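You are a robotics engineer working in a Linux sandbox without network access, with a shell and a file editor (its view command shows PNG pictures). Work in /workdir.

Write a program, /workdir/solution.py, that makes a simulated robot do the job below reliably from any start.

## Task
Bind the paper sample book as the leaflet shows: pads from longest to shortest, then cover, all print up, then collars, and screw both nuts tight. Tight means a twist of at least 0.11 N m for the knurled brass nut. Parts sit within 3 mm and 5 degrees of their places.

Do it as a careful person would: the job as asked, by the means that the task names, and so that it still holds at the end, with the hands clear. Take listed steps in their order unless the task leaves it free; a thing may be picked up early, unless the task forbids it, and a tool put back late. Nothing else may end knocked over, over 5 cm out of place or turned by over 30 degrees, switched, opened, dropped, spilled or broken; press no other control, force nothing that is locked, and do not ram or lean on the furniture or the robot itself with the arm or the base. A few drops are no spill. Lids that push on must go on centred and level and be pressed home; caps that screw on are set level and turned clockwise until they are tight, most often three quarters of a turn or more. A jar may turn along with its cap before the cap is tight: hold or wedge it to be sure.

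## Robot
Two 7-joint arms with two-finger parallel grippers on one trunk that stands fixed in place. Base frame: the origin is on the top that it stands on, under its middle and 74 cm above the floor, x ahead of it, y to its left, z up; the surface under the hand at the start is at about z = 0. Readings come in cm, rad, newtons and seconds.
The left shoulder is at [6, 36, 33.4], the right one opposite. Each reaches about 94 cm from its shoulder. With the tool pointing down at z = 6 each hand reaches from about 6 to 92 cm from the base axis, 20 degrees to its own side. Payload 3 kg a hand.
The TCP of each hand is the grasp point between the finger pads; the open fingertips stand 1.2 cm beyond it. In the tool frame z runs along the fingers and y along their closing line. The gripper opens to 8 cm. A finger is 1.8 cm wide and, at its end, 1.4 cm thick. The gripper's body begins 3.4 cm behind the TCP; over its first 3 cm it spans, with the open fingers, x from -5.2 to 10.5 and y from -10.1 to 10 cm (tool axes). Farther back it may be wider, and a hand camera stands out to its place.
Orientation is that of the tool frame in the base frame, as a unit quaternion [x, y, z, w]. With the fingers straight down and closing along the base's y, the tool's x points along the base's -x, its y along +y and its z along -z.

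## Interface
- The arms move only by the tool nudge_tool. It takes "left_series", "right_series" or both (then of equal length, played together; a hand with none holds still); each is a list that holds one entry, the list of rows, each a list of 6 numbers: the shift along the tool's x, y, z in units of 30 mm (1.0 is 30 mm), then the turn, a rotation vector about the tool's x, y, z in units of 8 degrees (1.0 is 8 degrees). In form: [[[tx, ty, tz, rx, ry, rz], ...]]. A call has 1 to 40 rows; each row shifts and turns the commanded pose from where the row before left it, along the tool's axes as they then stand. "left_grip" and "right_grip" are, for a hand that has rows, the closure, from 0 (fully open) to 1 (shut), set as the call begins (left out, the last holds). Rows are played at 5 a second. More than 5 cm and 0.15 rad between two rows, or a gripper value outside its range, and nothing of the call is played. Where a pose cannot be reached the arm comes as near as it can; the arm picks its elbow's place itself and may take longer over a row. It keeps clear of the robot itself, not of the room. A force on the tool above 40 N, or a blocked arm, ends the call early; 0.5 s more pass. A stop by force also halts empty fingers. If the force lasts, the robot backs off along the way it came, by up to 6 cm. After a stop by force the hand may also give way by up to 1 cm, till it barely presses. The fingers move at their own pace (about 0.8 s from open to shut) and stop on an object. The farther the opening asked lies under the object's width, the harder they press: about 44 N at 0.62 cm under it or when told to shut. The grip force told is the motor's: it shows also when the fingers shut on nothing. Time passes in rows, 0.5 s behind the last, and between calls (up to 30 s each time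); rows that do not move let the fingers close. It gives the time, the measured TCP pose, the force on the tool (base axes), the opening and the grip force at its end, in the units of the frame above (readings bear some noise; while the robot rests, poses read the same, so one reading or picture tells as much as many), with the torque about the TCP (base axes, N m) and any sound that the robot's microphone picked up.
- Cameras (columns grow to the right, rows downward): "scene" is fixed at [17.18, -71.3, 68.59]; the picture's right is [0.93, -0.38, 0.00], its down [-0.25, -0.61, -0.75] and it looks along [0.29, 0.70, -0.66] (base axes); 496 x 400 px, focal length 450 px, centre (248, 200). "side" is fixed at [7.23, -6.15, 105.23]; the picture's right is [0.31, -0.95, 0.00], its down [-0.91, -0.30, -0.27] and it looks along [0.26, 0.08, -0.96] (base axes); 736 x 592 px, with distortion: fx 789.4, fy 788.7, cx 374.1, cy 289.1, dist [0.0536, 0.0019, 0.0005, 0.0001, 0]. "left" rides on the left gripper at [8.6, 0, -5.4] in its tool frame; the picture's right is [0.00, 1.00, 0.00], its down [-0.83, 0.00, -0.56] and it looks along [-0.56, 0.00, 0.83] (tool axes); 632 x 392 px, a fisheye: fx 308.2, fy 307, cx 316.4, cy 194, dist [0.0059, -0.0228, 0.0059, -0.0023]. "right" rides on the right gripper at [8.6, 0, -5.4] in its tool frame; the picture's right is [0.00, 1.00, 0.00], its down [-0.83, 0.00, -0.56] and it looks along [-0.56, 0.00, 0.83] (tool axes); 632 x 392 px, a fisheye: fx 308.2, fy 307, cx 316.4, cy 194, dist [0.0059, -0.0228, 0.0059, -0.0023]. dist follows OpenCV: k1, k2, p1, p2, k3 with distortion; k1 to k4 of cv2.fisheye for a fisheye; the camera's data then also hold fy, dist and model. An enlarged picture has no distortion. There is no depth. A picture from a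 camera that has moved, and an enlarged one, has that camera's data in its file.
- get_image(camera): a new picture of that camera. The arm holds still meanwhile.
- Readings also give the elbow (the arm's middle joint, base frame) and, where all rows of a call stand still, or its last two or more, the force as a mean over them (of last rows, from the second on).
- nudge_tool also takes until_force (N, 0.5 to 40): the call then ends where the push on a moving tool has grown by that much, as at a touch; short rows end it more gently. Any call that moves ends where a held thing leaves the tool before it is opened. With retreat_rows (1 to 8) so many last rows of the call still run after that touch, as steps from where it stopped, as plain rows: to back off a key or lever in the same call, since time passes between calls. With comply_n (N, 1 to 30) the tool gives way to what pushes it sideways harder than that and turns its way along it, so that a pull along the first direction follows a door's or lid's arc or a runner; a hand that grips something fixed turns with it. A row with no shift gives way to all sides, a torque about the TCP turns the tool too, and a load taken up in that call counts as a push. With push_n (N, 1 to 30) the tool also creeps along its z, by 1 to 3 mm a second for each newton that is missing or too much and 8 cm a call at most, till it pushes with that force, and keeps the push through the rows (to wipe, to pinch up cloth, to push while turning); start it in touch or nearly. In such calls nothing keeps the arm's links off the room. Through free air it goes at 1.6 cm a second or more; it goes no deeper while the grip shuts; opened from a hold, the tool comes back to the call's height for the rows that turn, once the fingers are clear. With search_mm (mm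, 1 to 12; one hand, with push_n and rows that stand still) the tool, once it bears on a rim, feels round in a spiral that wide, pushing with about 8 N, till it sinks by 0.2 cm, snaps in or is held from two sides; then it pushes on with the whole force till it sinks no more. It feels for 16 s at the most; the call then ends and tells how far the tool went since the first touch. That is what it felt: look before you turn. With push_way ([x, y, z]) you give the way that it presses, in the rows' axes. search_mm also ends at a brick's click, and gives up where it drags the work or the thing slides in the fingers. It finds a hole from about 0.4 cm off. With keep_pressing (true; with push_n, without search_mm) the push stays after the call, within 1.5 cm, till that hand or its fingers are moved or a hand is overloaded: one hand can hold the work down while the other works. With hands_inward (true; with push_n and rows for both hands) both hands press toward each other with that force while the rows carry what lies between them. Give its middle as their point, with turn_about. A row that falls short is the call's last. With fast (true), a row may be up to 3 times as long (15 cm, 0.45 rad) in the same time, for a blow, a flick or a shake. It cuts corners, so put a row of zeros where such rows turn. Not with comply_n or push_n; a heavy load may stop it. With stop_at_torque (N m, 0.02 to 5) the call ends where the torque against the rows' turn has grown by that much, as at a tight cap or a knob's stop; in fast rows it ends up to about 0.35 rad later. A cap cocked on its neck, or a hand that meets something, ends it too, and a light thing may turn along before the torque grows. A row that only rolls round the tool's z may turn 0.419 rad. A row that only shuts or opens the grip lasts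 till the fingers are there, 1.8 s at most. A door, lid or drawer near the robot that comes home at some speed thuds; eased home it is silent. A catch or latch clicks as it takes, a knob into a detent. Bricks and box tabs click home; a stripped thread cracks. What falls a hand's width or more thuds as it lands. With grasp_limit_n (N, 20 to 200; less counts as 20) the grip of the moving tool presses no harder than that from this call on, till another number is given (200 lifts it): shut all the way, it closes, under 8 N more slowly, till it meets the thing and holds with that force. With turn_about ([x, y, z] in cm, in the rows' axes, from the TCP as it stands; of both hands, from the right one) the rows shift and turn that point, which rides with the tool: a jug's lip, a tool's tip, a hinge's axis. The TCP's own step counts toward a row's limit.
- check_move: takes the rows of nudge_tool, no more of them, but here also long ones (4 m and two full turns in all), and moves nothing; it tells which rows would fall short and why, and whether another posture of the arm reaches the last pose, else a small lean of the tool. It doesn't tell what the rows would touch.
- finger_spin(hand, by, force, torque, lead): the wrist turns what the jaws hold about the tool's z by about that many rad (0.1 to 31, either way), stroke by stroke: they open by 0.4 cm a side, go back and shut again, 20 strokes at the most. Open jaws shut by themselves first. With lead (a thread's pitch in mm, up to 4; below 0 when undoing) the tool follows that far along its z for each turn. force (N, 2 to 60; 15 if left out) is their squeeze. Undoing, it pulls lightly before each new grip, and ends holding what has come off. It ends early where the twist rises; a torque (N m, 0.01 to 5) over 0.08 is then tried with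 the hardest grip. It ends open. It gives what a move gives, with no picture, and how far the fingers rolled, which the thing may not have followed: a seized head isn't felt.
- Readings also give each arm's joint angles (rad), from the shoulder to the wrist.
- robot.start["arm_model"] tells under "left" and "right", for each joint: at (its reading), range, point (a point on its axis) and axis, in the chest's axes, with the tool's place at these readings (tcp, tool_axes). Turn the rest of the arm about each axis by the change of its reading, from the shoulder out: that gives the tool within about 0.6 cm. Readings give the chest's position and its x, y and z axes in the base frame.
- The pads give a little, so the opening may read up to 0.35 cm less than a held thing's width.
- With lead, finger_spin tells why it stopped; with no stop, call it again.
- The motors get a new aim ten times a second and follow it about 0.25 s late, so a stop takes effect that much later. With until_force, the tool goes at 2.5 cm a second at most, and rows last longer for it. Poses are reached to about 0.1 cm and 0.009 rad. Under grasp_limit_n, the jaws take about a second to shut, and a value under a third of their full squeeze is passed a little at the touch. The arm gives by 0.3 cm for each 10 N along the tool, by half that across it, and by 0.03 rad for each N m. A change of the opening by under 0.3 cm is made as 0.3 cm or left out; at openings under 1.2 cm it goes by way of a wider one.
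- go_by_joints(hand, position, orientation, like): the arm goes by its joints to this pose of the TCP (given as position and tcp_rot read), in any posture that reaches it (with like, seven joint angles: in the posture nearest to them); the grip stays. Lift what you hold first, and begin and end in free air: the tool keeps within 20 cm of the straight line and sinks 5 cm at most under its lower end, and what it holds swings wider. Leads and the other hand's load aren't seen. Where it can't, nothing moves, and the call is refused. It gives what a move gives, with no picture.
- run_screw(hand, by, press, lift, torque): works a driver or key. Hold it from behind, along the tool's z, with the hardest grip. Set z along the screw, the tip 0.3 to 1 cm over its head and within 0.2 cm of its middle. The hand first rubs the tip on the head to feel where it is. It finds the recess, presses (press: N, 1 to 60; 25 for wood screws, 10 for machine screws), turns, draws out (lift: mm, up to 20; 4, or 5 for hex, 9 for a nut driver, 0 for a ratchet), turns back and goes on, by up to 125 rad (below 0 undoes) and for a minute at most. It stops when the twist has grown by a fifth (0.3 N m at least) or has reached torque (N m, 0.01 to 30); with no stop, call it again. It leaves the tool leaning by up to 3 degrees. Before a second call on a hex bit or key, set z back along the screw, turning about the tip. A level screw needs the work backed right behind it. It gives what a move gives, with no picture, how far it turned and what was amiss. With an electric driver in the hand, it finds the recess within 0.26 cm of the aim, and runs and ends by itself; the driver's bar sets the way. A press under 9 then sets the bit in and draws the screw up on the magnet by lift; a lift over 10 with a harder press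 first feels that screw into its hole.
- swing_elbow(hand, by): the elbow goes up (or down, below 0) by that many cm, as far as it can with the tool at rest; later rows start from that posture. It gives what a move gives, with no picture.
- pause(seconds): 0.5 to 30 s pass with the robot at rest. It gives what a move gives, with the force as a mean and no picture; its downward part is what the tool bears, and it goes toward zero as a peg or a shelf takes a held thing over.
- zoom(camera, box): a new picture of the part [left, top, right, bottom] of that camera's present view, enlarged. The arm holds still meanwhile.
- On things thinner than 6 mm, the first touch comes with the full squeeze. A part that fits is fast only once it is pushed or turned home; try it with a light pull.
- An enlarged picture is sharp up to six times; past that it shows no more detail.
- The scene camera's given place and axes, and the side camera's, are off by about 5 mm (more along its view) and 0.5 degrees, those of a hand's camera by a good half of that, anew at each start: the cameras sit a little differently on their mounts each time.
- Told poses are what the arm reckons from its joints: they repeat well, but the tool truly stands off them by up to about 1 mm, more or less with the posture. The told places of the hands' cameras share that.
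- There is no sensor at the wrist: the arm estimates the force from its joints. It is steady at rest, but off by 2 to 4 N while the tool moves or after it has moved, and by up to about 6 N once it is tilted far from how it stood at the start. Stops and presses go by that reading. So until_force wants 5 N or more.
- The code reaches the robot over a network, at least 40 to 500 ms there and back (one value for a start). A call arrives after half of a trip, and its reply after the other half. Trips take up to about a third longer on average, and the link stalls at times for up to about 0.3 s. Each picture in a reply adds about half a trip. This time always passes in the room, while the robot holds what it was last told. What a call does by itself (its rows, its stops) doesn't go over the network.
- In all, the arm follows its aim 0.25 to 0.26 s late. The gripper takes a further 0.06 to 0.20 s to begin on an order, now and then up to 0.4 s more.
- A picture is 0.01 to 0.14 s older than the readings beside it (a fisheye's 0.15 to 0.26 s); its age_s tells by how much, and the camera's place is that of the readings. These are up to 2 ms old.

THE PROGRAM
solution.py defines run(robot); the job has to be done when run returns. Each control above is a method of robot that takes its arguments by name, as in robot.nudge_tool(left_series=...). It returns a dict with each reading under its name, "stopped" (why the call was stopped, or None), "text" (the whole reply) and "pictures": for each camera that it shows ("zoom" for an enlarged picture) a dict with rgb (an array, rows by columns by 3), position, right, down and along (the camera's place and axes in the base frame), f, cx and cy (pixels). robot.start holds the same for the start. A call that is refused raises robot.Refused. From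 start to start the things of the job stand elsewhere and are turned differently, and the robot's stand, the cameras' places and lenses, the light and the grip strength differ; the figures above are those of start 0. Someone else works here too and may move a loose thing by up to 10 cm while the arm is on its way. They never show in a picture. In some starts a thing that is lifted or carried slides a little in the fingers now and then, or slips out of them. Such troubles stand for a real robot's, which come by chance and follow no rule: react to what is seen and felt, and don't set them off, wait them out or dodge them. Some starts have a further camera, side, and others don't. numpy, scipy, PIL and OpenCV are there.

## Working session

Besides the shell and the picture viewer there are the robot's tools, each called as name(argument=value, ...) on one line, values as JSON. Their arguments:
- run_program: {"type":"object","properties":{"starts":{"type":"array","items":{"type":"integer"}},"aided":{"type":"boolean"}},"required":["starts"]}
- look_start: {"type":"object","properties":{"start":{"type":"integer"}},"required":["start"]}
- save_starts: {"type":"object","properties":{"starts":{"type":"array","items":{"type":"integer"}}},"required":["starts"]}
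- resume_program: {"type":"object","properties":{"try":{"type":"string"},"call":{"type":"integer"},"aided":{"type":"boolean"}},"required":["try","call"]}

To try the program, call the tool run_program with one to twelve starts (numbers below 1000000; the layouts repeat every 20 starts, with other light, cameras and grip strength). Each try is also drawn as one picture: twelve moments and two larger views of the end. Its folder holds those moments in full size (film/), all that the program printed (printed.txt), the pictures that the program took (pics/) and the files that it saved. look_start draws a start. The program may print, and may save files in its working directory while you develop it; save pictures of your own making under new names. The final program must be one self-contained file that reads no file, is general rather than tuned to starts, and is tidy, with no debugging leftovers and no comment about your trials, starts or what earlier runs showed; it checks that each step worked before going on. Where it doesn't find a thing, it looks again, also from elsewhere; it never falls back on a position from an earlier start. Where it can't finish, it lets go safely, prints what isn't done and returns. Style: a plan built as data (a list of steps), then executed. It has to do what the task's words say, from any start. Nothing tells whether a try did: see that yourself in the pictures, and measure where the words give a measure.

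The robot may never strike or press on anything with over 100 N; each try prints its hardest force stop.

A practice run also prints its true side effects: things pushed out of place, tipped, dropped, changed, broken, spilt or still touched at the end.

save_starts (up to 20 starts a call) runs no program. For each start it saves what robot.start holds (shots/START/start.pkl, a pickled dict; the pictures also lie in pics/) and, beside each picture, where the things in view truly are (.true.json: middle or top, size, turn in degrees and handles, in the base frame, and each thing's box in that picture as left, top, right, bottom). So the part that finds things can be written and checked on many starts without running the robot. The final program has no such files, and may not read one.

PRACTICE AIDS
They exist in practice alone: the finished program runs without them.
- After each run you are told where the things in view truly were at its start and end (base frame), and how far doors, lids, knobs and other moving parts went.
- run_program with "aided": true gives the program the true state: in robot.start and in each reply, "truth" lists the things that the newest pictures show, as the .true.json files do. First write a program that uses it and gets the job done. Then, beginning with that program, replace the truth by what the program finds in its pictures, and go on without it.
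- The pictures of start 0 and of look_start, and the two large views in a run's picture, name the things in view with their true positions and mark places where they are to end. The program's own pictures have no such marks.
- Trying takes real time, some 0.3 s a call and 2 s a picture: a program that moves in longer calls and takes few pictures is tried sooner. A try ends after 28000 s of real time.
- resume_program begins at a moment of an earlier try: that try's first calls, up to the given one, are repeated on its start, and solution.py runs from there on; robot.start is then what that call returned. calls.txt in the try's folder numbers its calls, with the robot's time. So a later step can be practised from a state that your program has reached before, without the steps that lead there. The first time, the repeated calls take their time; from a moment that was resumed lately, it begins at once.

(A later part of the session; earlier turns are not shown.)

View /workdir/v/side_0.png

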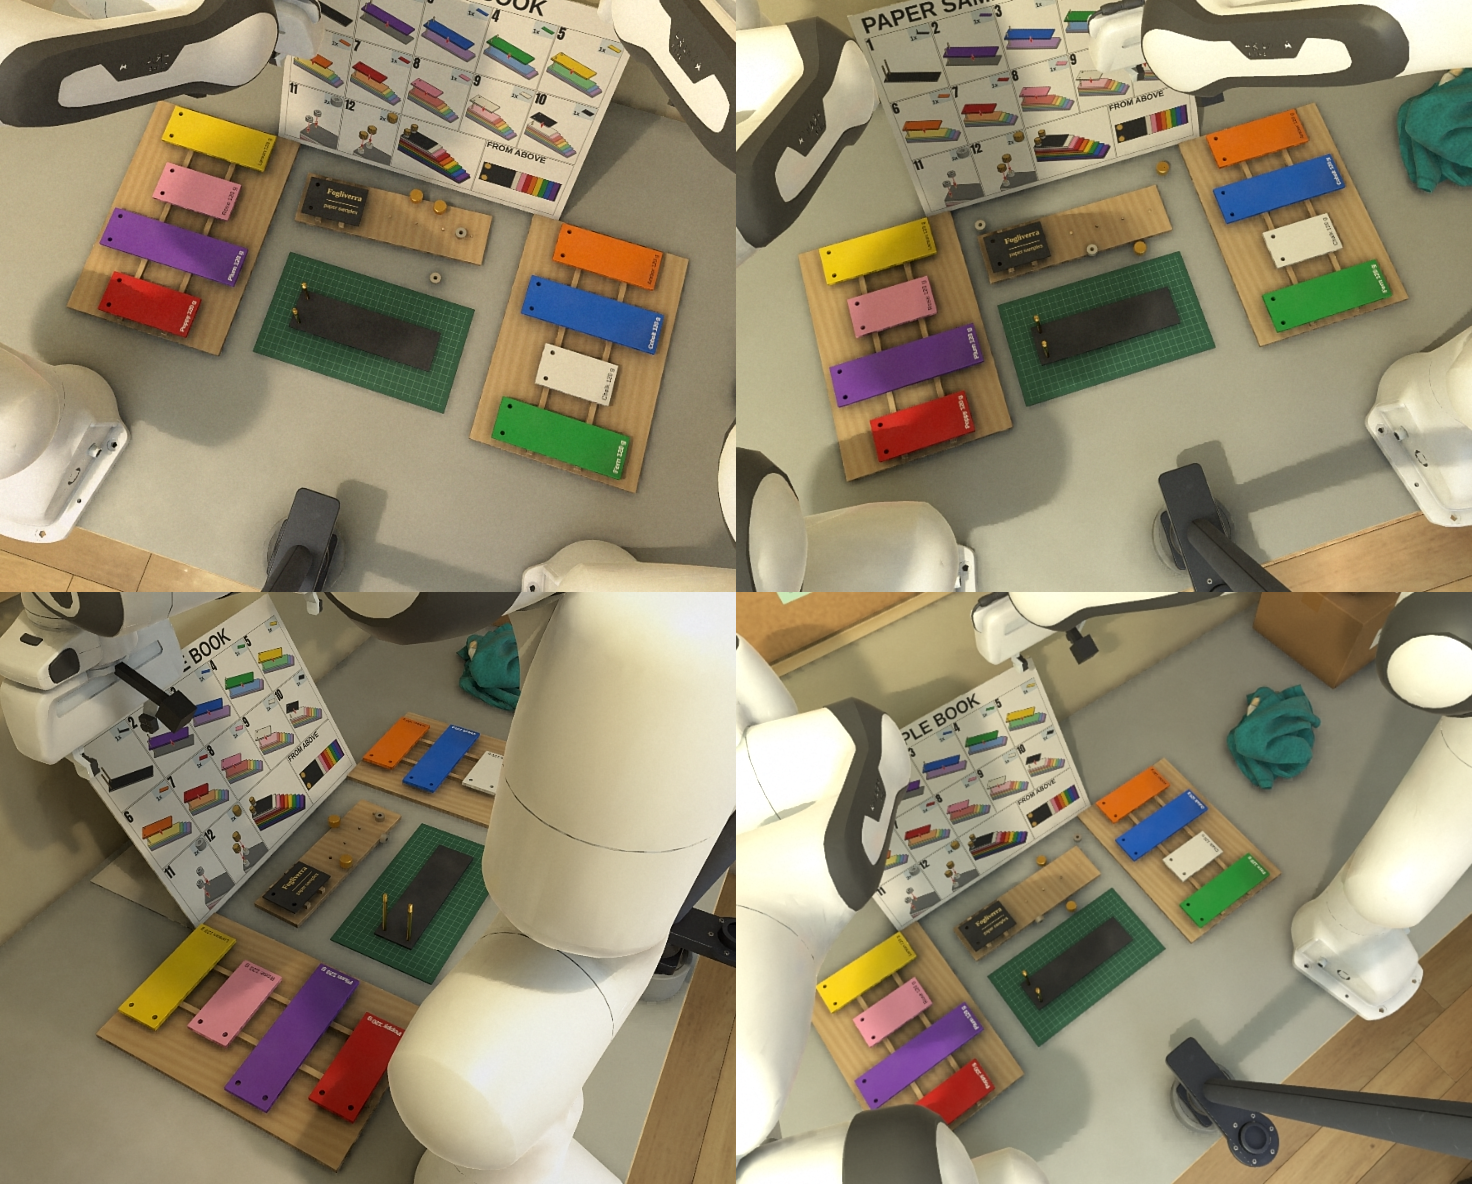

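View /workdir/v/scene_all.png

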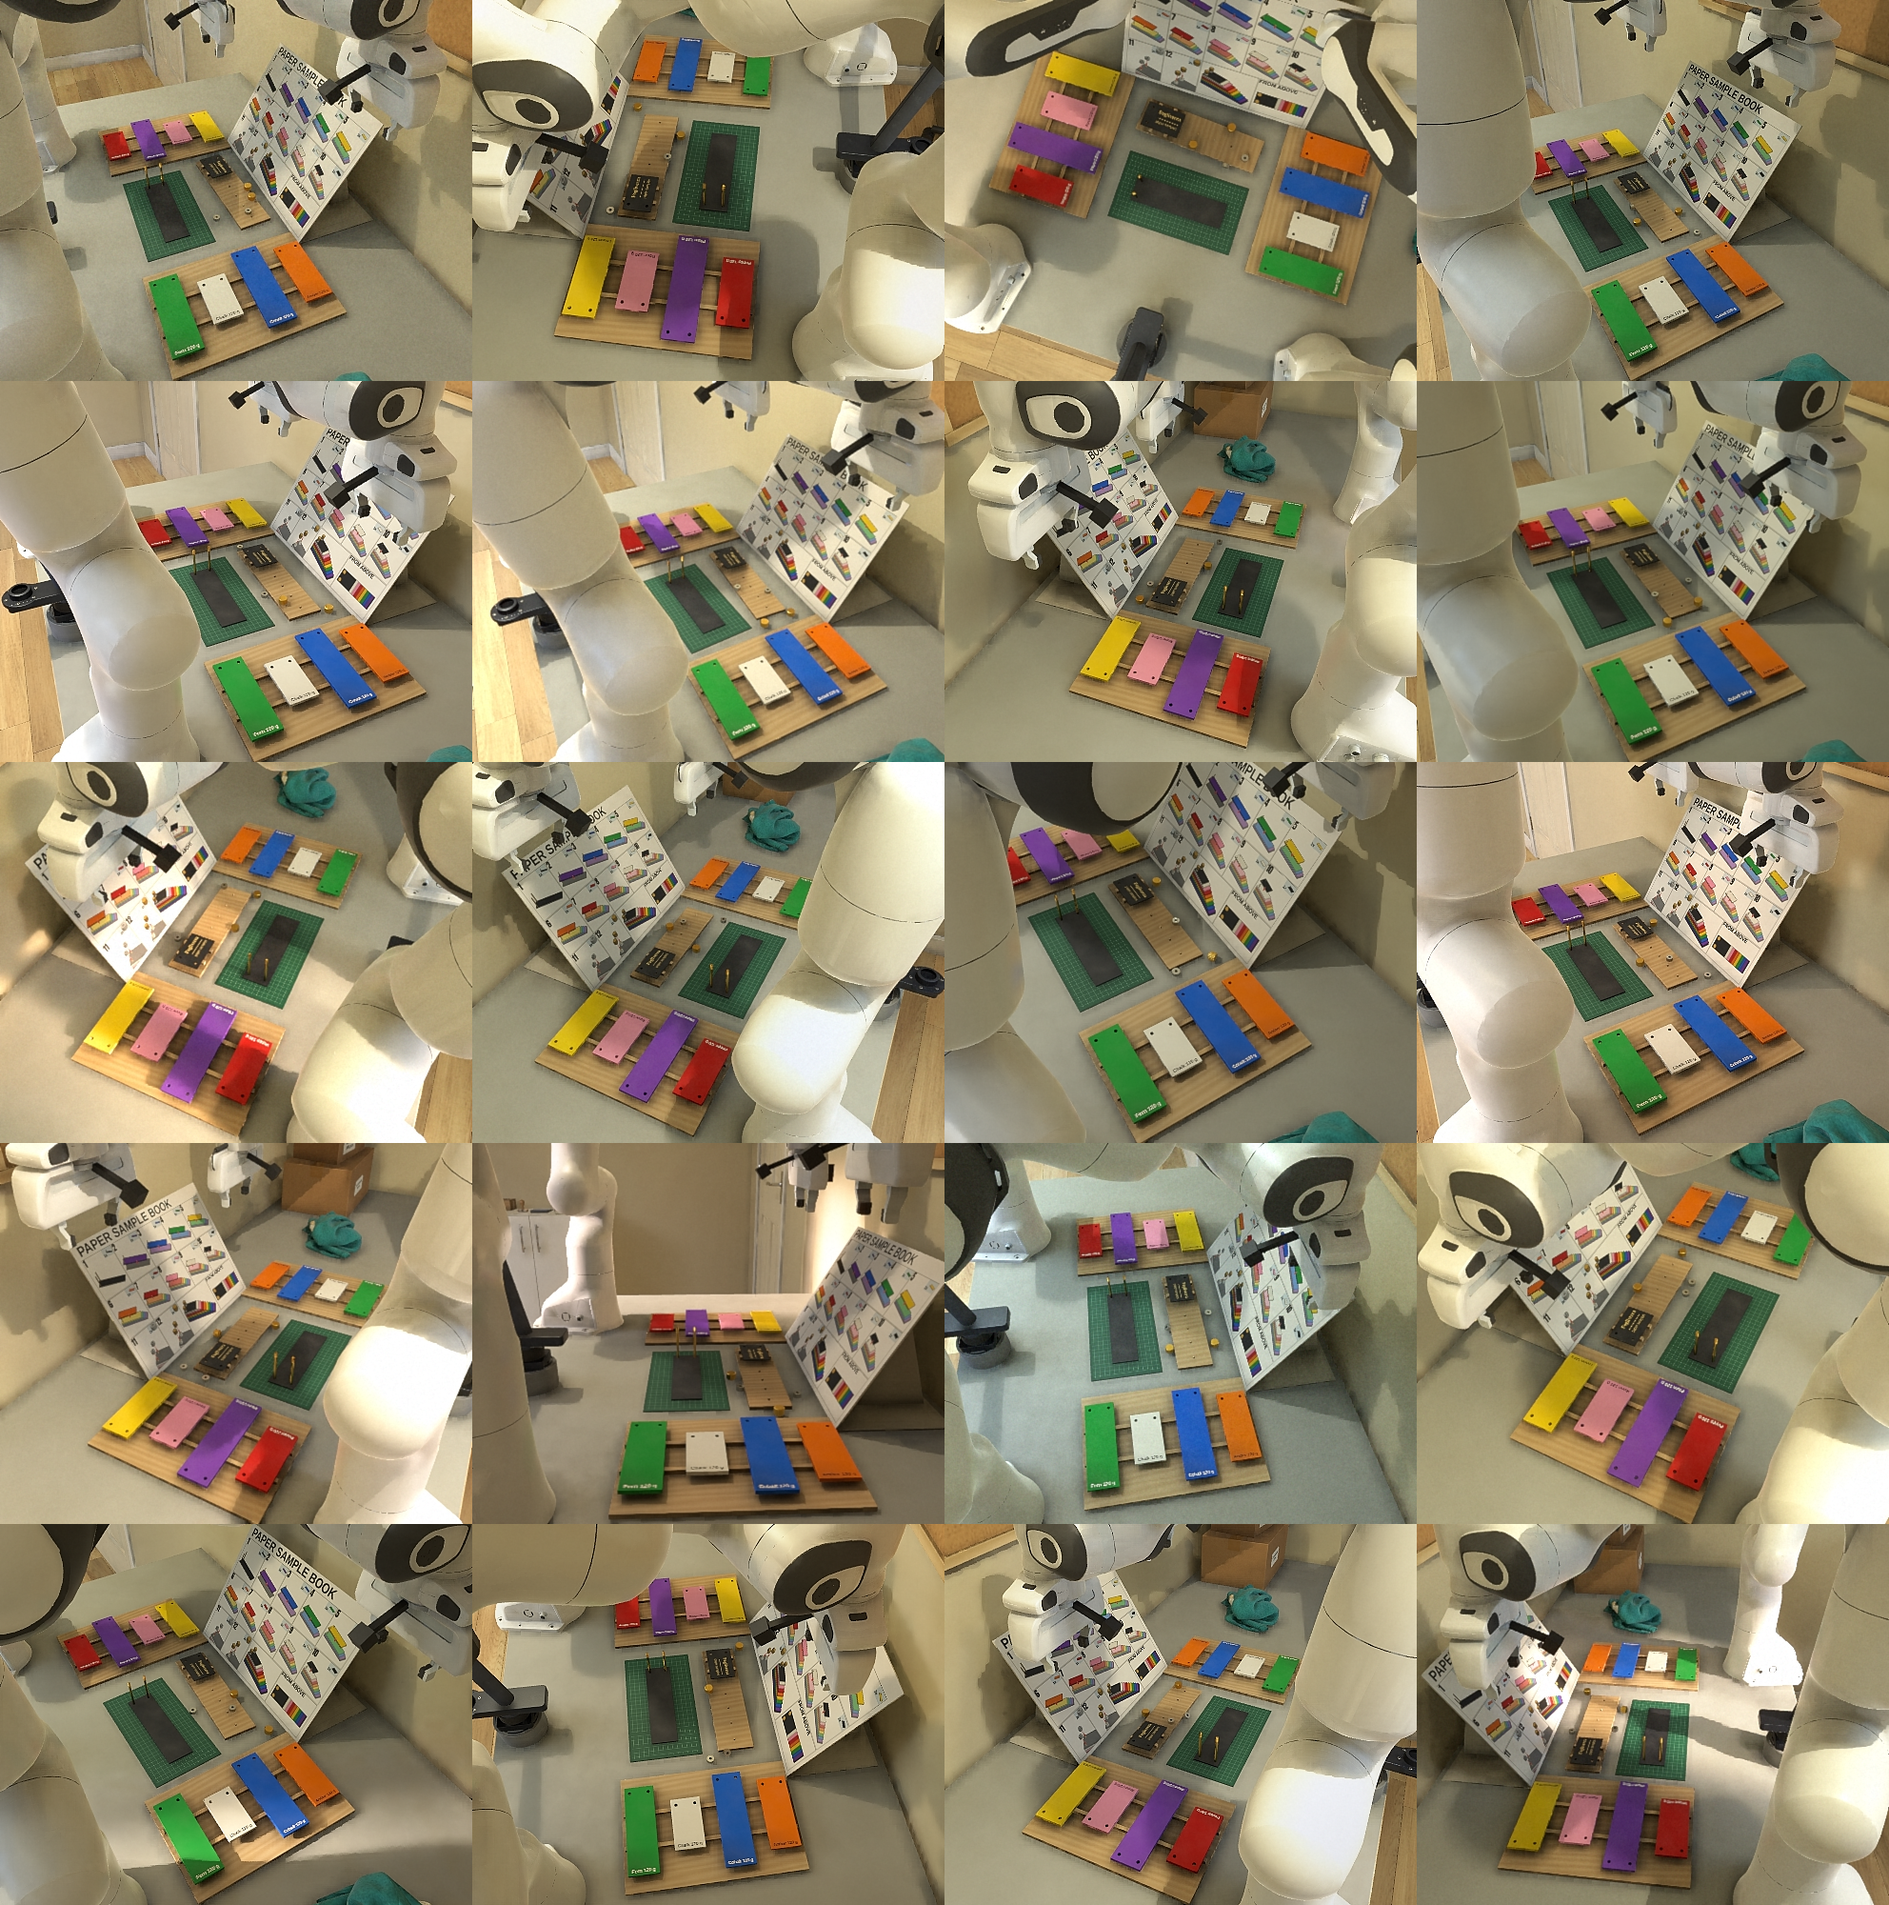

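```bash
cd /workdir; cat > solution.py <<'EOF'
import numpy as np, time, pickle
from scipy.spatial.transform import Rotation as Rot

def down(yaw, pitch=0.0):
    return (Rot.from_euler('z', yaw, degrees=True) * Rot.from_matrix(np.diag([-1., 1, -1])) * Rot.from_euler('y', pitch, degrees=True)).as_matrix()

class B:
    def __init__(s, robot):
        s.r = robot; s.last = robot.start
    def pose(s, h):
        return np.array(s.last[h+'_position']), Rot.from_quat(s.last[h+'_tcp_rot']).as_matrix()
    def rows(s, h, p, R, step=3.0):
        p0, R0 = s.pose(h)
        rv = Rot.from_matrix(R0.T @ R).as_rotvec()
        n = int(max(1, np.ceil(np.linalg.norm(p-p0)/step), np.ceil(np.linalg.norm(rv)/0.13)))
        rows = []
        Rk = R0
        for k in range(n):
            rows.append(list(Rk.T @ (p-p0)/n/3) + list(np.degrees(rv/n)/8))
            Rk = Rk @ Rot.from_rotvec(rv/n).as_matrix()
        return [[float(x) for x in r] for r in rows]
    def move(s, h, p, R, **kw):
        p = np.array(p, float)
        t = time.time()
        s.last = s.r.nudge_tool(**{h+'_series': [s.rows(h, p, R)]}, **kw)
        p1, R1 = s.pose(h)
        print('move', h, p, 'err', (p1-p).round(3), Rot.from_matrix(R.T @ R1).as_rotvec().round(4), s.last['stopped'], 'pics', list(s.last['pictures']), 'clock', s.last['clock'], 'real', round(time.time()-t, 1), s.last[h+'_joint angles'], s.last[h+'_force'])

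def proj(cam, P):
    d = np.array(P, float) - cam['position']
    x, y, z = d @ cam['right'], d @ cam['down'], d @ cam['along']
    if cam.get('model') == 'fisheye':
        r = np.hypot(x, y); th = np.arctan2(r, z); k = cam['dist']
        td = th*(1+k[0]*th**2+k[1]*th**4+k[2]*th**6+k[3]*th**8)
        return cam['cx']+cam['f']*td*x/r, cam['cy']+cam['fy']*td*y/r
    return cam['cx']+cam['f']*x/z, cam['cy']+cam['f']*y/z

def run(robot):
    b = B(robot)
    def img(c):
        t = time.time(); r = robot.get_image(camera=c); print('img', c, round(time.time()-t, 1), r.get('clock')); return r['pictures'][c]
    def zoom(c, cam, P, w=106, h=66):
        u, v = proj(cam, P)
        t = time.time()
        try:
            r = robot.zoom(camera=c, box=[int(u-w/2), int(v-h/2), int(u+w/2), int(v+h/2)])
        except robot.Refused as e:
            print('refused', e); return
        z = r['pictures']['zoom']
        print('zoom', c, P, [int(u-w/2), int(v-h/2), int(u+w/2), int(v+h/2)], round(time.time()-t, 1), {k: (v if k != 'rgb' else v.shape) for k, v in z.items()})
        return r
    b.move('left', [40, 24, 26], down(0))
    print(b.last['text'])
    b.move('right', [42, -22, 26], down(0))
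    b.move('left', [30, 22, 18], down(-90))
    b.move('left', [29.5, 6, 10.5], down(-90))
    c = img('left')
    r = zoom('left', c, [29.5, 11, 7], 250, 156)
    print(r['text'])
    zoom('left', c, [31.1, 11, 7.2])
    zoom('left', c, [27.9, 11, 7.2], 66, 66)
    c = img('side')
    zoom('side', c, [29.5, 8, 16], 250, 200)
    c = img('scene')
    zoom('scene', c, [29.5, 8, 16], 160, 130)
    b.move('left', [29.5, 20, 14], down(-90))
    b.move('left', [32.2, 33.5, 6], down(-90))
    c = img('left')
    zoom('left', c, [32.2, 39.3, 2.2], 250, 156)
    b.move('left', [32.2, 33.5, 14], down(-90))
    b.move('right', [46, -2, 16], down(0))
    c = img('right')
    zoom('right', c, [54, -1, 4], 250, 156)
    b.move('right', [47, -3, 6], down(0))
    c = img('right')
    zoom('right', c, [49.3, -2.6, 1.5])
    zoom('right', c, [46.7, -6.5, 1.2])
    zoom('right', c, [44, -3, 1.2], 250, 156)
    b.move('right', [44, -3, 12], down(0))
    b.move('right', [32, 8, 12], down(45))
    c = img('right')
    zoom('right', c, [29.5, 11, 4], 250, 156)
    b.move('right', [32, -10, 22], down(0))
    b.move('right', [45, -5, 26], down(0, -25))
    c = img('right')
    zoom('right', c, [56, 8, 6], 250, 156)
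    zoom('right', c, [56, -8, 6], 250, 156)
EOF
```

```text
(no output)
```

run_program(starts=[0])

```text
start 0: the program ran to its end; ended at 26 s after 34 calls; force stops 0; side effects: none; picture: runs/002_start0/film.png
truly, at the start (base frame, cm): back board with posts middle [29.5, 2.0, 3.9], turned -90.0 degrees; purple paper pad middle [32.2, 30.5, 1.9], turned -90.0 degrees; blue paper pad middle [40.8, -26.5, 1.9], turned -90.0 degrees; green paper pad middle [23.6, -26.5, 1.9], turned -90.0 degrees; yellow paper pad middle [49.4, 30.5, 1.9], turned -90.0 degrees; orange paper pad middle [49.4, -26.5, 1.9], turned -90.0 degrees; red paper pad middle [23.6, 30.5, 1.9], turned -90.0 degrees; pink paper pad middle [40.8, 30.5, 1.9], turned -90.0 degrees; white paper pad middle [32.2, -26.5, 1.9], turned -90.0 degrees; front cover middle [45.5, 11.7, 1.8], turned -86.0 degrees; steel collar middle [46.7, -6.5, 1.2], turned -113.0 degrees; steel collar middle [39.5, -5.0, 0.4], turned 124.0 degrees; knurled brass nut middle [49.3, -2.6, 1.5], turned -127.0 degrees; knurled brass nut middle [49.9, 1.1, 1.5], turned 22.0 degrees; sample book leaflet middle [62.6, 2.0, 13.3], turned -90.0 degrees; left pad board middle [36.5, 30.5, 0.8], turned -90.0 degrees
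truly, at the end (base frame, cm): back board with posts middle [29.5, 2.0, 3.9], turned -90.0 degrees; purple paper pad middle [32.2, 30.5, 1.9], turned -90.0 degrees; blue paper pad middle [40.8, -26.5, 1.9], turned -90.0 degrees; green paper pad middle [23.6, -26.5, 1.9], turned -90.0 degrees; yellow paper pad middle [49.4, 30.5, 1.9], turned -90.0 degrees; orange paper pad middle [49.4, -26.5, 1.9], turned -90.0 degrees; red paper pad middle [23.6, 30.5, 1.9], turned -90.0 degrees; pink paper pad middle [40.8, 30.5, 1.9], turned -90.0 degrees; white paper pad middle [32.2, -26.5, 1.9], turned -90.0 degrees; front cover middle [45.5, 11.7, 1.8], turned -86.0 degrees; steel collar middle [46.7, -6.5, 1.2], turned -113.0 degrees; steel collar middle [39.5, -5.0, 0.4], turned 124.0 degrees; knurled brass nut middle [49.3, -2.6, 1.5], turned -127.0 degrees; knurled brass nut middle [49.9, 1.1, 1.5], turned 22.0 degrees; left pad board middle [36.5, 30.5, 0.8], turned -90.0 degrees; green work mat middle [29.5, 2.0, 0.2], turned -90.0 degrees
osition': array([38.49, -3.15, 11.54]), 'right': array([-0.0025,  1.    ,  0.007 ]), 'down': array([ 0.8297, -0.0018,  0.5583]), 'along': array([ 0.5583,  0.0072, -0.8297]), 'f': 1750.7, 'cx': 263.4, 'cy': -99.5, 'age_s': 0.24, 'rgb': (632, 632, 3)}
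zoom right [46.7, -6.5, 1.2] [184, 184, 290, 250] 0.6 {'position': array([38.49, -3.15, 11.55]), 'right': array([-0.0024,  1.    ,  0.007 ]), 'down': array([ 0.8296, -0.0019,  0.5584]), 'along': array([ 0.5584,  0.0071, -0.8296]), 'f': 1672.1, 'cx': 775.3, 'cy': 180.2, 'age_s': 0.247, 'rgb': (632, 632, 3)}
zoom right [44, -3, 1.2] [192, 84, 442, 240] 0.6 {'position': array([38.49, -3.15, 11.55]), 'right': array([-0.0023,  1.    ,  0.007 ]), 'down': array([ 0.8296, -0.002 ,  0.5585]), 'along': array([ 0.5585,  0.0071, -0.8295]), 'f': 701.3, 'cx': 314.1, 'cy': 399.3, 'age_s': 0.234, 'rgb': (632, 632, 3)}
move right [44. -3. 12.] err [-0.01 -0.07 -0.1 ] [ 0.008 -0.004  0.006] None pics [] clock 19.2 real 0.8 [0.384, 0.255, 0.316, 2.386, -0.176, 0.522, 0.85] [-2.6, -1.8, -1.4]
move right [32.  8. 12.] err [-0.02  0.05  0.03] [ 0.0018  0.0008 -0.0005] None pics [] clock 21.2 real 1.2 [0.503, 0.297, 0.511, 2.354, -0.284, 0.546, 0.456] [-2.7, -1.8, -0.2]
img right 0.7 None
zoom right [29.5, 11, 4] [264, 112, 514, 268] 0.6 {'position': array([25.95,  1.9 , 17.52]), 'right': array([-7.060e-01,  7.082e-01, -2.000e-04]), 'down': array([0.586 , 0.5843, 0.5614]), 'along': array([ 0.3976,  0.3962, -0.8276]), 'f': 667.3, 'cx': 117.3, 'cy': 326.9, 'age_s': 0.239, 'rgb': (632, 632, 3)}
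move right [ 32. -10.  22.] err [ 0.08 -0.11 -0.09] [-0.006  0.002 -0.004] None pics [] clock 23.8 real 1.4 [0.379, -0.403, 0.435, 2.78, 0.257, 0.742, 0.588] [-1.5, 0.4, -0.6]
move right [45. -5. 26.] err [0.04 0.04 0.03] [0.0043 0.0031 0.0011] None pics [] clock 25.5 real 0.9 [0.002, -0.201, 0.705, 2.557, -0.375, 0.435, 1.038] [-3.3, -0.7, -3.3]
img right 0.6 None
zoom right [56, 8, 6] [320, 41, 570, 197] 0.6 {'position': array([35.01, -4.97, 27.42]), 'right': array([ 0.0031,  1.    , -0.0033]), 'down': array([0.513 , 0.0014, 0.8584]), 'along': array([ 0.8584, -0.0043, -0.513 ]), 'f': 507.4, 'cx': -6.1, 'cy': 505.7, 'age_s': 0.234, 'rgb': (632, 632, 3)}
zoom right [56, -8, 6] [161, 37, 411, 193] 0.5 {'position': array([35.01, -4.97, 27.42]), 'right': array([ 0.003 ,  1.    , -0.0032]), 'down': array([0.5129, 0.0012, 0.8585]), 'along': array([ 0.8584, -0.0042, -0.5129]), 'f': 654.6, 'cx': 402.9, 'cy': 521.2, 'age_s': 0.254, 'rgb': (632, 632, 3)}
```

```bash
cd /workdir; ls runs/002_start0 runs/002_start0/pics; cut -c1-420 runs/002_start0/printed.txt | head -80; cat runs/002_start0/calls.txt | cut -c1-150 | head -8
```

```text
runs/002_start0:
calls.txt
film
film.png
pics
printed.txt
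solution.py

runs/002_start0/pics:
000_left.json
000_left.png
000_right.json
000_right.png
000_scene.json
000_scene.png
000_side.json
000_side.png
006_left.json
006_left.png
007_zoom.json
007_zoom.png
008_zoom.json
008_zoom.png
009_zoom.json
009_zoom.png
010_side.json
010_side.png
011_zoom.json
011_zoom.png
012_scene.json
012_scene.png
013_zoom.json
013_zoom.png
016_left.json
016_left.png
020_right.json
020_right.png
021_zoom.json
021_zoom.png
023_right.json
023_right.png
024_zoom.json
024_zoom.png
025_zoom.json
025_zoom.png
026_zoom.json
026_zoom.png
030_right.json
030_right.png
031_zoom.json
031_zoom.png
034_right.json
034_right.png
035_zoom.json
035_zoom.png
036_zoom.json
036_zoom.png
move left [40. 24. 26.] err [-0.06 -0.01 -0.04] [ 0.006  0.    -0.004] None pics [] clock 1.4 real 0.8 [0.222, -0.489, 0.12, 2.759, 0.08, 0.867, 0.281] [0.4, 1.4, -1.4]
clock: 1.4
left_position: [39.94, 23.99, 25.96]
left_tcp_rot: [-0.002, 1.0, -0.003, 0.0]
left_force: [0.4, 1.4, -1.4]
left_moment: [-0.1, -0.01, 0.07]
left_opening: 8.0
left_gripper_force: 0.0
left_joint angles: [0.222, -0.489, 0.12, 2.759, 0.08, 0.867, 0.281]
left_elbow: [-1.69, 36.7, 65.1]
right_position: [61.77, -22.67, 31.44]
right_tcp_rot: [0.002, 1.0, 0.002, -0.001]
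right_force: [0.2, 0.0, 0.4]
right_moment: [-0.02, 0.06, -0.02]
right_opening: 8.0
right_gripper_force: 0.2
right_joint angles: [0.155, 0.093, 0.08, 1.998, -0.005, 1.051, 0.241]
right_elbow: [16.91, -33.61, 64.11]
left joints allow a turn about the tool's z of: [4.712, -2.443]
chest position: [0.01, -0.01, 33.39]
chest axes: [[1.0, 0.0, 0.0], [0.0, 1.0, 0.0], [0.0, 0.0, 1.0]]
move right [ 42. -22.  26.] err [-0.05 -0.03  0.01] [-0.002 -0.002  0.004] None pics [] clock 3.4 real 1.1 [0.229, -0.401, 0.145, 2.686, 0.079, 0.853, 0.314] [-1.5, -1.9, -1.3]
move left [30. 22. 18.] err [-0.03  0.04  0.06] [-0.0042  0.0014  0.0028] None pics [] clock 6.7 real 1.9 [1.182, -0.792, -0.878, 3.035, -0.813, 0.862, -0.494] [-0.1, 1.1, -1.7]
move left [29.5  6.  10.5] err [-0.06  0.05 -0.09] [-0.      0.0028 -0.0028] None pics [] clock 8.6 real 1.3 [2.063, 0.059, -1.119, 2.784, 0.157, 0.339, -0.773] [-0.5, 2.7, -1.6]
img left 0.8 None
zoom left [29.5, 11, 7] [198, 55, 448, 211] 0.8 {'position': array([29.29, 14.74, 15.87]), 'right': array([ 1.0e+00,  1.6e-03, -3.0e-04]), 'down': array([ 0.0015, -0.8289,  0.5595]), 'along': array([ 6.000e-04, -5.594e-01, -8.289e-01]), 'f': 679.8, 'cx': 296.9, 'cy': 473.3, 'age_s': 0.23, 'rgb': (632, 632, 3)}
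2.21 times; it has an f, cx and cy of its own
zoom left [31.1, 11, 7.2] [322, 104, 428, 170] 0.7 {'position': array([29.28, 14.74, 15.86]), 'right': array([ 1.0e+00,  1.5e-03, -2.0e-04]), 'down': array([ 0.0014, -0.8287,  0.5597]), 'along': array([ 6.000e-04, -5.597e-01, -8.287e-01]), 'f': 1698.2, 'cx': -31.3, 'cy': 650.8, 'age_s': 0.217, 'rgb': (632, 632, 3)}
zoom left [27.9, 11, 7.2] [238, 103, 304, 169] 0.6 {'position': array([29.28, 14.74, 15.86]), 'right': array([ 1.0e+00,  1.5e-03, -2.0e-04]), 'down': array([ 0.0013, -0.8286,  0.5598]), 'along': array([ 6.000e-04, -5.598e-01, -8.286e-01]), 'f': 2357.6, 'cx': 679.2, 'cy': 780.3, 'age_s': 0.248, 'rgb': (632, 632, 3)}
img side 0.9 None
zoom side [29.5, 8, 16] [194, 185, 444, 385] 0.8 {'position': array([  7.23,  -6.15, 105.23]), 'right': array([ 0.313 , -0.9498,  0.    ]), 'down': array([-0.9143, -0.3013, -0.2707]), 'along': array([ 0.2571,  0.0847, -0.9627]), 'f': 2324.5, 'cx': 529.6, 'cy': 306.5, 'age_s': 0.055, 'rgb': (589, 736, 3)}
img scene 0.3 None
zoom scene [29.5, 8, 16] [77, 78, 237, 208] 0.4 {'position': array([ 17.18, -71.3 ,  68.59]), 'right': array([ 0.9252, -0.3794,  0.    ]), 'down': array([-0.2494, -0.6082, -0.7536]), 'along': array([ 0.2859,  0.6973, -0.6573]), 'f': 1384.9, 'cx': 528.0, 'cy': 375.4, 'age_s': 0.05, 'rgb': (400, 496, 3)}
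move left [29.5 20.  14. ] err [ 0.12 -0.03 -0.04] [0.0014 0.0014 0.    ] None pics [] clock 11.5 real 1.0 [1.328, -0.555, -0.997, 3.023, -0.855, 0.628, -0.412] [-0.8, -0.4, -0.2]
move left [32.2 33.5  6. ] err [ -2.3  -11.67   6.88] [0.0028 0.     0.    ] None pics [] clock 12.3 real 0.5 [1.335, -0.576, -1.115, 3.033, -0.976, 0.632, -0.403] [-0.7, 0.2, -0.1]
img left 0.8 None
refused -211 is not a number from 0 to 392
move left [32.2 33.5 14. ] err [ -2.29 -11.7   -1.11] [0.0014 0.0014 0.    ] None pics [] clock 13.4 real 0.5 [1.335, -0.574, -1.114, 3.032, -0.974, 0.632, -0.403] [-0.8, 0.2, 0.0]
move right [46. -2. 16.] err [-0.09  0.12 -0.1 ] [ 0.004 -0.004 -0.004] None pics [] clock 15.8 real 1.3 [0.363, 0.213, 0.34, 2.309, -0.127, 0.635, 0.796] [-2.5, -1.2, -2.2]
img right 0.8 None
zoom right [54, -1, 4] [204, 167, 454, 323] 0.6 {'position': array([37.34, -2.  , 21.33]), 'right': array([-0.0036,  1.    , -0.0023]), 'down': array([0.8251, 0.0043, 0.5649]), 'along': array([ 5.649e-01,  1.000e-04, -8.252e-01]), 'f': 686.4, 'cx': 279.8, 'cy': 182.7, 'age_s': 0.249, 'rgb': (632, 632, 3)}
move right [47. -3.  6.] err [-0.01  0.03  0.06] [-0.008  0.004 -0.004] None pics [] clock 17.4 real 0.9 [0.393, 0.452, 0.255, 2.286, -0.25, 0.426, 0.848] [-2.1, -1.2, -0.3]
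img right 0.6 None
zoom right [49.3, -2.6, 1.5] [272, 231, 378, 297] 0.6 {'position': array([38.49, -3.15, 11.54]), 'right': array([-0.0025,  1.    ,  0.007 ]), 'down': array([ 0.8297, -0.0018,  0.5583]), 'along': array([ 0.5583,  0.0072, -0.8297]), 'f': 1750.7, 'cx': 263.4, 'cy': -99.5, 'age_s': 0.24, 'rgb': (632, 632, 3)}
zoom right [46.7, -6.5, 1.2] [184, 184, 290, 250] 0.6 {'position': array([38.49, -3.15, 11.55]), 'right': array([-0.0024,  1.    ,  0.007 ]), 'down': array([ 0.8296, -0.0019,  0.5584]), 'along': array([ 0.5584,  0.0071, -0.8296]), 'f': 1672.1, 'cx': 775.3, 'cy': 180.2, 'age_s': 0.247, 'rgb': (632, 632, 3)}
zoom right [44, -3, 1.2] [192, 84, 442, 240] 0.6 {'position': array([38.49, -3.15, 11.55]), 'right': array([-0.0023,  1.    ,  0.007 ]), 'down': array([ 0.8296, -0.002 ,  0.5585]), 'along': array([ 0.5585,  0.0071, -0.8295]), 'f': 701.3, 'cx': 314.1, 'cy': 399.3, 'age_s': 0.234, 'rgb': (632, 632, 3)}
move right [44. -3. 12.] err [-0.01 -0.07 -0.1 ] [ 0.008 -0.004  0.006] None pics [] clock 19.2 real 0.8 [0.384, 0.255, 0.316, 2.386, -0.176, 0.522, 0.85] [-2.6, -1.8, -1.4]
move right [32.  8. 12.] err [-0.02  0.05  0.03] [ 0.0018  0.0008 -0.0005] None pics [] clock 21.2 real 1.2 [0.503, 0.297, 0.511, 2.354, -0.284, 0.546, 0.456] [-2.7, -1.8, -0.2]
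img right 0.7 None
zoom right [29.5, 11, 4] [264, 112, 514, 268] 0.6 {'position': array([25.95,  1.9 , 17.52]), 'right': array([-7.060e-01,  7.082e-01, -2.000e-04]), 'down': array([0.586 , 0.5843, 0.5614]), 'along': array([ 0.3976,  0.3962, -0.8276]), 'f': 667.3, 'cx': 117.3, 'cy': 326.9, 'age_s': 0.239, 'rgb': (632, 632, 3)}
move right [ 32. -10.  22.] err [ 0.08 -0.11 -0.09] [-0.006  0.002 -0.004] None pics [] clock 23.8 real 1.4 [0.379, -0.403, 0.435, 2.78, 0.257, 0.742, 0.588] [-1.5, 0.4, -0.6]
move right [45. -5. 26.] err [0.04 0.04 0.03] [0.0043 0.0031 0.0011] None pics [] clock 25.5 real 0.9 [0.002, -0.201, 0.705, 2.557, -0.375, 0.435, 1.038] [-3.3, -0.7, -3.3]
img right 0.6 None
zoom right [56, 8, 6] [320, 41, 570, 197] 0.6 {'position': array([35.01, -4.97, 27.42]), 'right': array([ 0.0031,  1.    , -0.0033]), 'down': array([0.513 , 0.0014, 0.8584]), 'along': array([ 0.8584, -0.0043, -0.513 ]), 'f': 507.4, 'cx': -6.1, 'cy': 505.7, 'age_s': 0.234, 'rgb': (632, 632, 3)}
zoom right [56, -8, 6] [161, 37, 411, 193] 0.5 {'position': array([35.01, -4.97, 27.42]), 'right': array([ 0.003 ,  1.    , -0.0032]), 'down': array([0.5129, 0.0012, 0.8585]), 'along': array([ 0.8584, -0.0042, -0.5129]), 'f': 654.6, 'cx': 402.9, 'cy': 521.2, 'age_s': 0.254, 'rgb': (632, 632, 3)}
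1 1.4 s nudge_tool
2 3.4 s nudge_tool
3 6.7 s nudge_tool
4 8.6 s nudge_tool
5 8.7 s get_image
6 8.8 s zoom
7 9.0 s zoom
8 9.1 s zoom
```

```bash
cd /workdir; cat > mont.py <<'EOF'
import sys,cv2,numpy as np,os
def mont(files,out,cols=3,w=632,label=True):
    ims=[]
    for f in files:
        im=cv2.imread(f) if isinstance(f,str) else f
        im=cv2.resize(im,(w,int(round(im.shape[0]*w/im.shape[1]))),interpolation=cv2.INTER_AREA if im.shape[1]>w else cv2.INTER_CUBIC)
        if label and isinstance(f,str): cv2.putText(im,os.path.basename(f)[:-4],(4,16),0,0.5,(0,255,255),1)
        ims.append(im)
    rows=[]
    for i in range(0,len(ims),cols):
        r=ims[i:i+cols]; h=max(x.shape[0] for x in r)
        r=[np.pad(x,((0,h-x.shape[0]),(0,0),(0,0))) for x in r]
        r=np.hstack(r); rows.append(np.pad(r,((0,0),(0,w*cols-r.shape[1]),(0,0))))
    cv2.imwrite(out,np.vstack(rows))
if __name__=='__main__':
    out,cols,w=sys.argv[1],int(sys.argv[2]),int(sys.argv[3])
    mont(sys.argv[4:],out,cols,w)
EOF
cd runs/002_start0/pics; python3 /workdir/mont.py /workdir/v/m.png 3 560 006_left.png 011_zoom.png 013_zoom.png 007_zoom.png 008_zoom.png 031_zoom.png; python3 /workdir/mont.py /workdir/v/m2.png 3 560 024_zoom.png 025_zoom.png 026_zoom.png 021_zoom.png 035_zoom.png 036_zoom.png; cat 007_zoom.json
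```

```text
{"position": [29.29, 14.74, 15.87], "right": [1.0, 0.0016, -0.0003], "down": [0.0015, -0.8289, 0.5595], "along": [0.0006, -0.5594, -0.8289], "f": 679.8, "cx": 296.9, "cy": 473.3, "age_s": 0.23}
```

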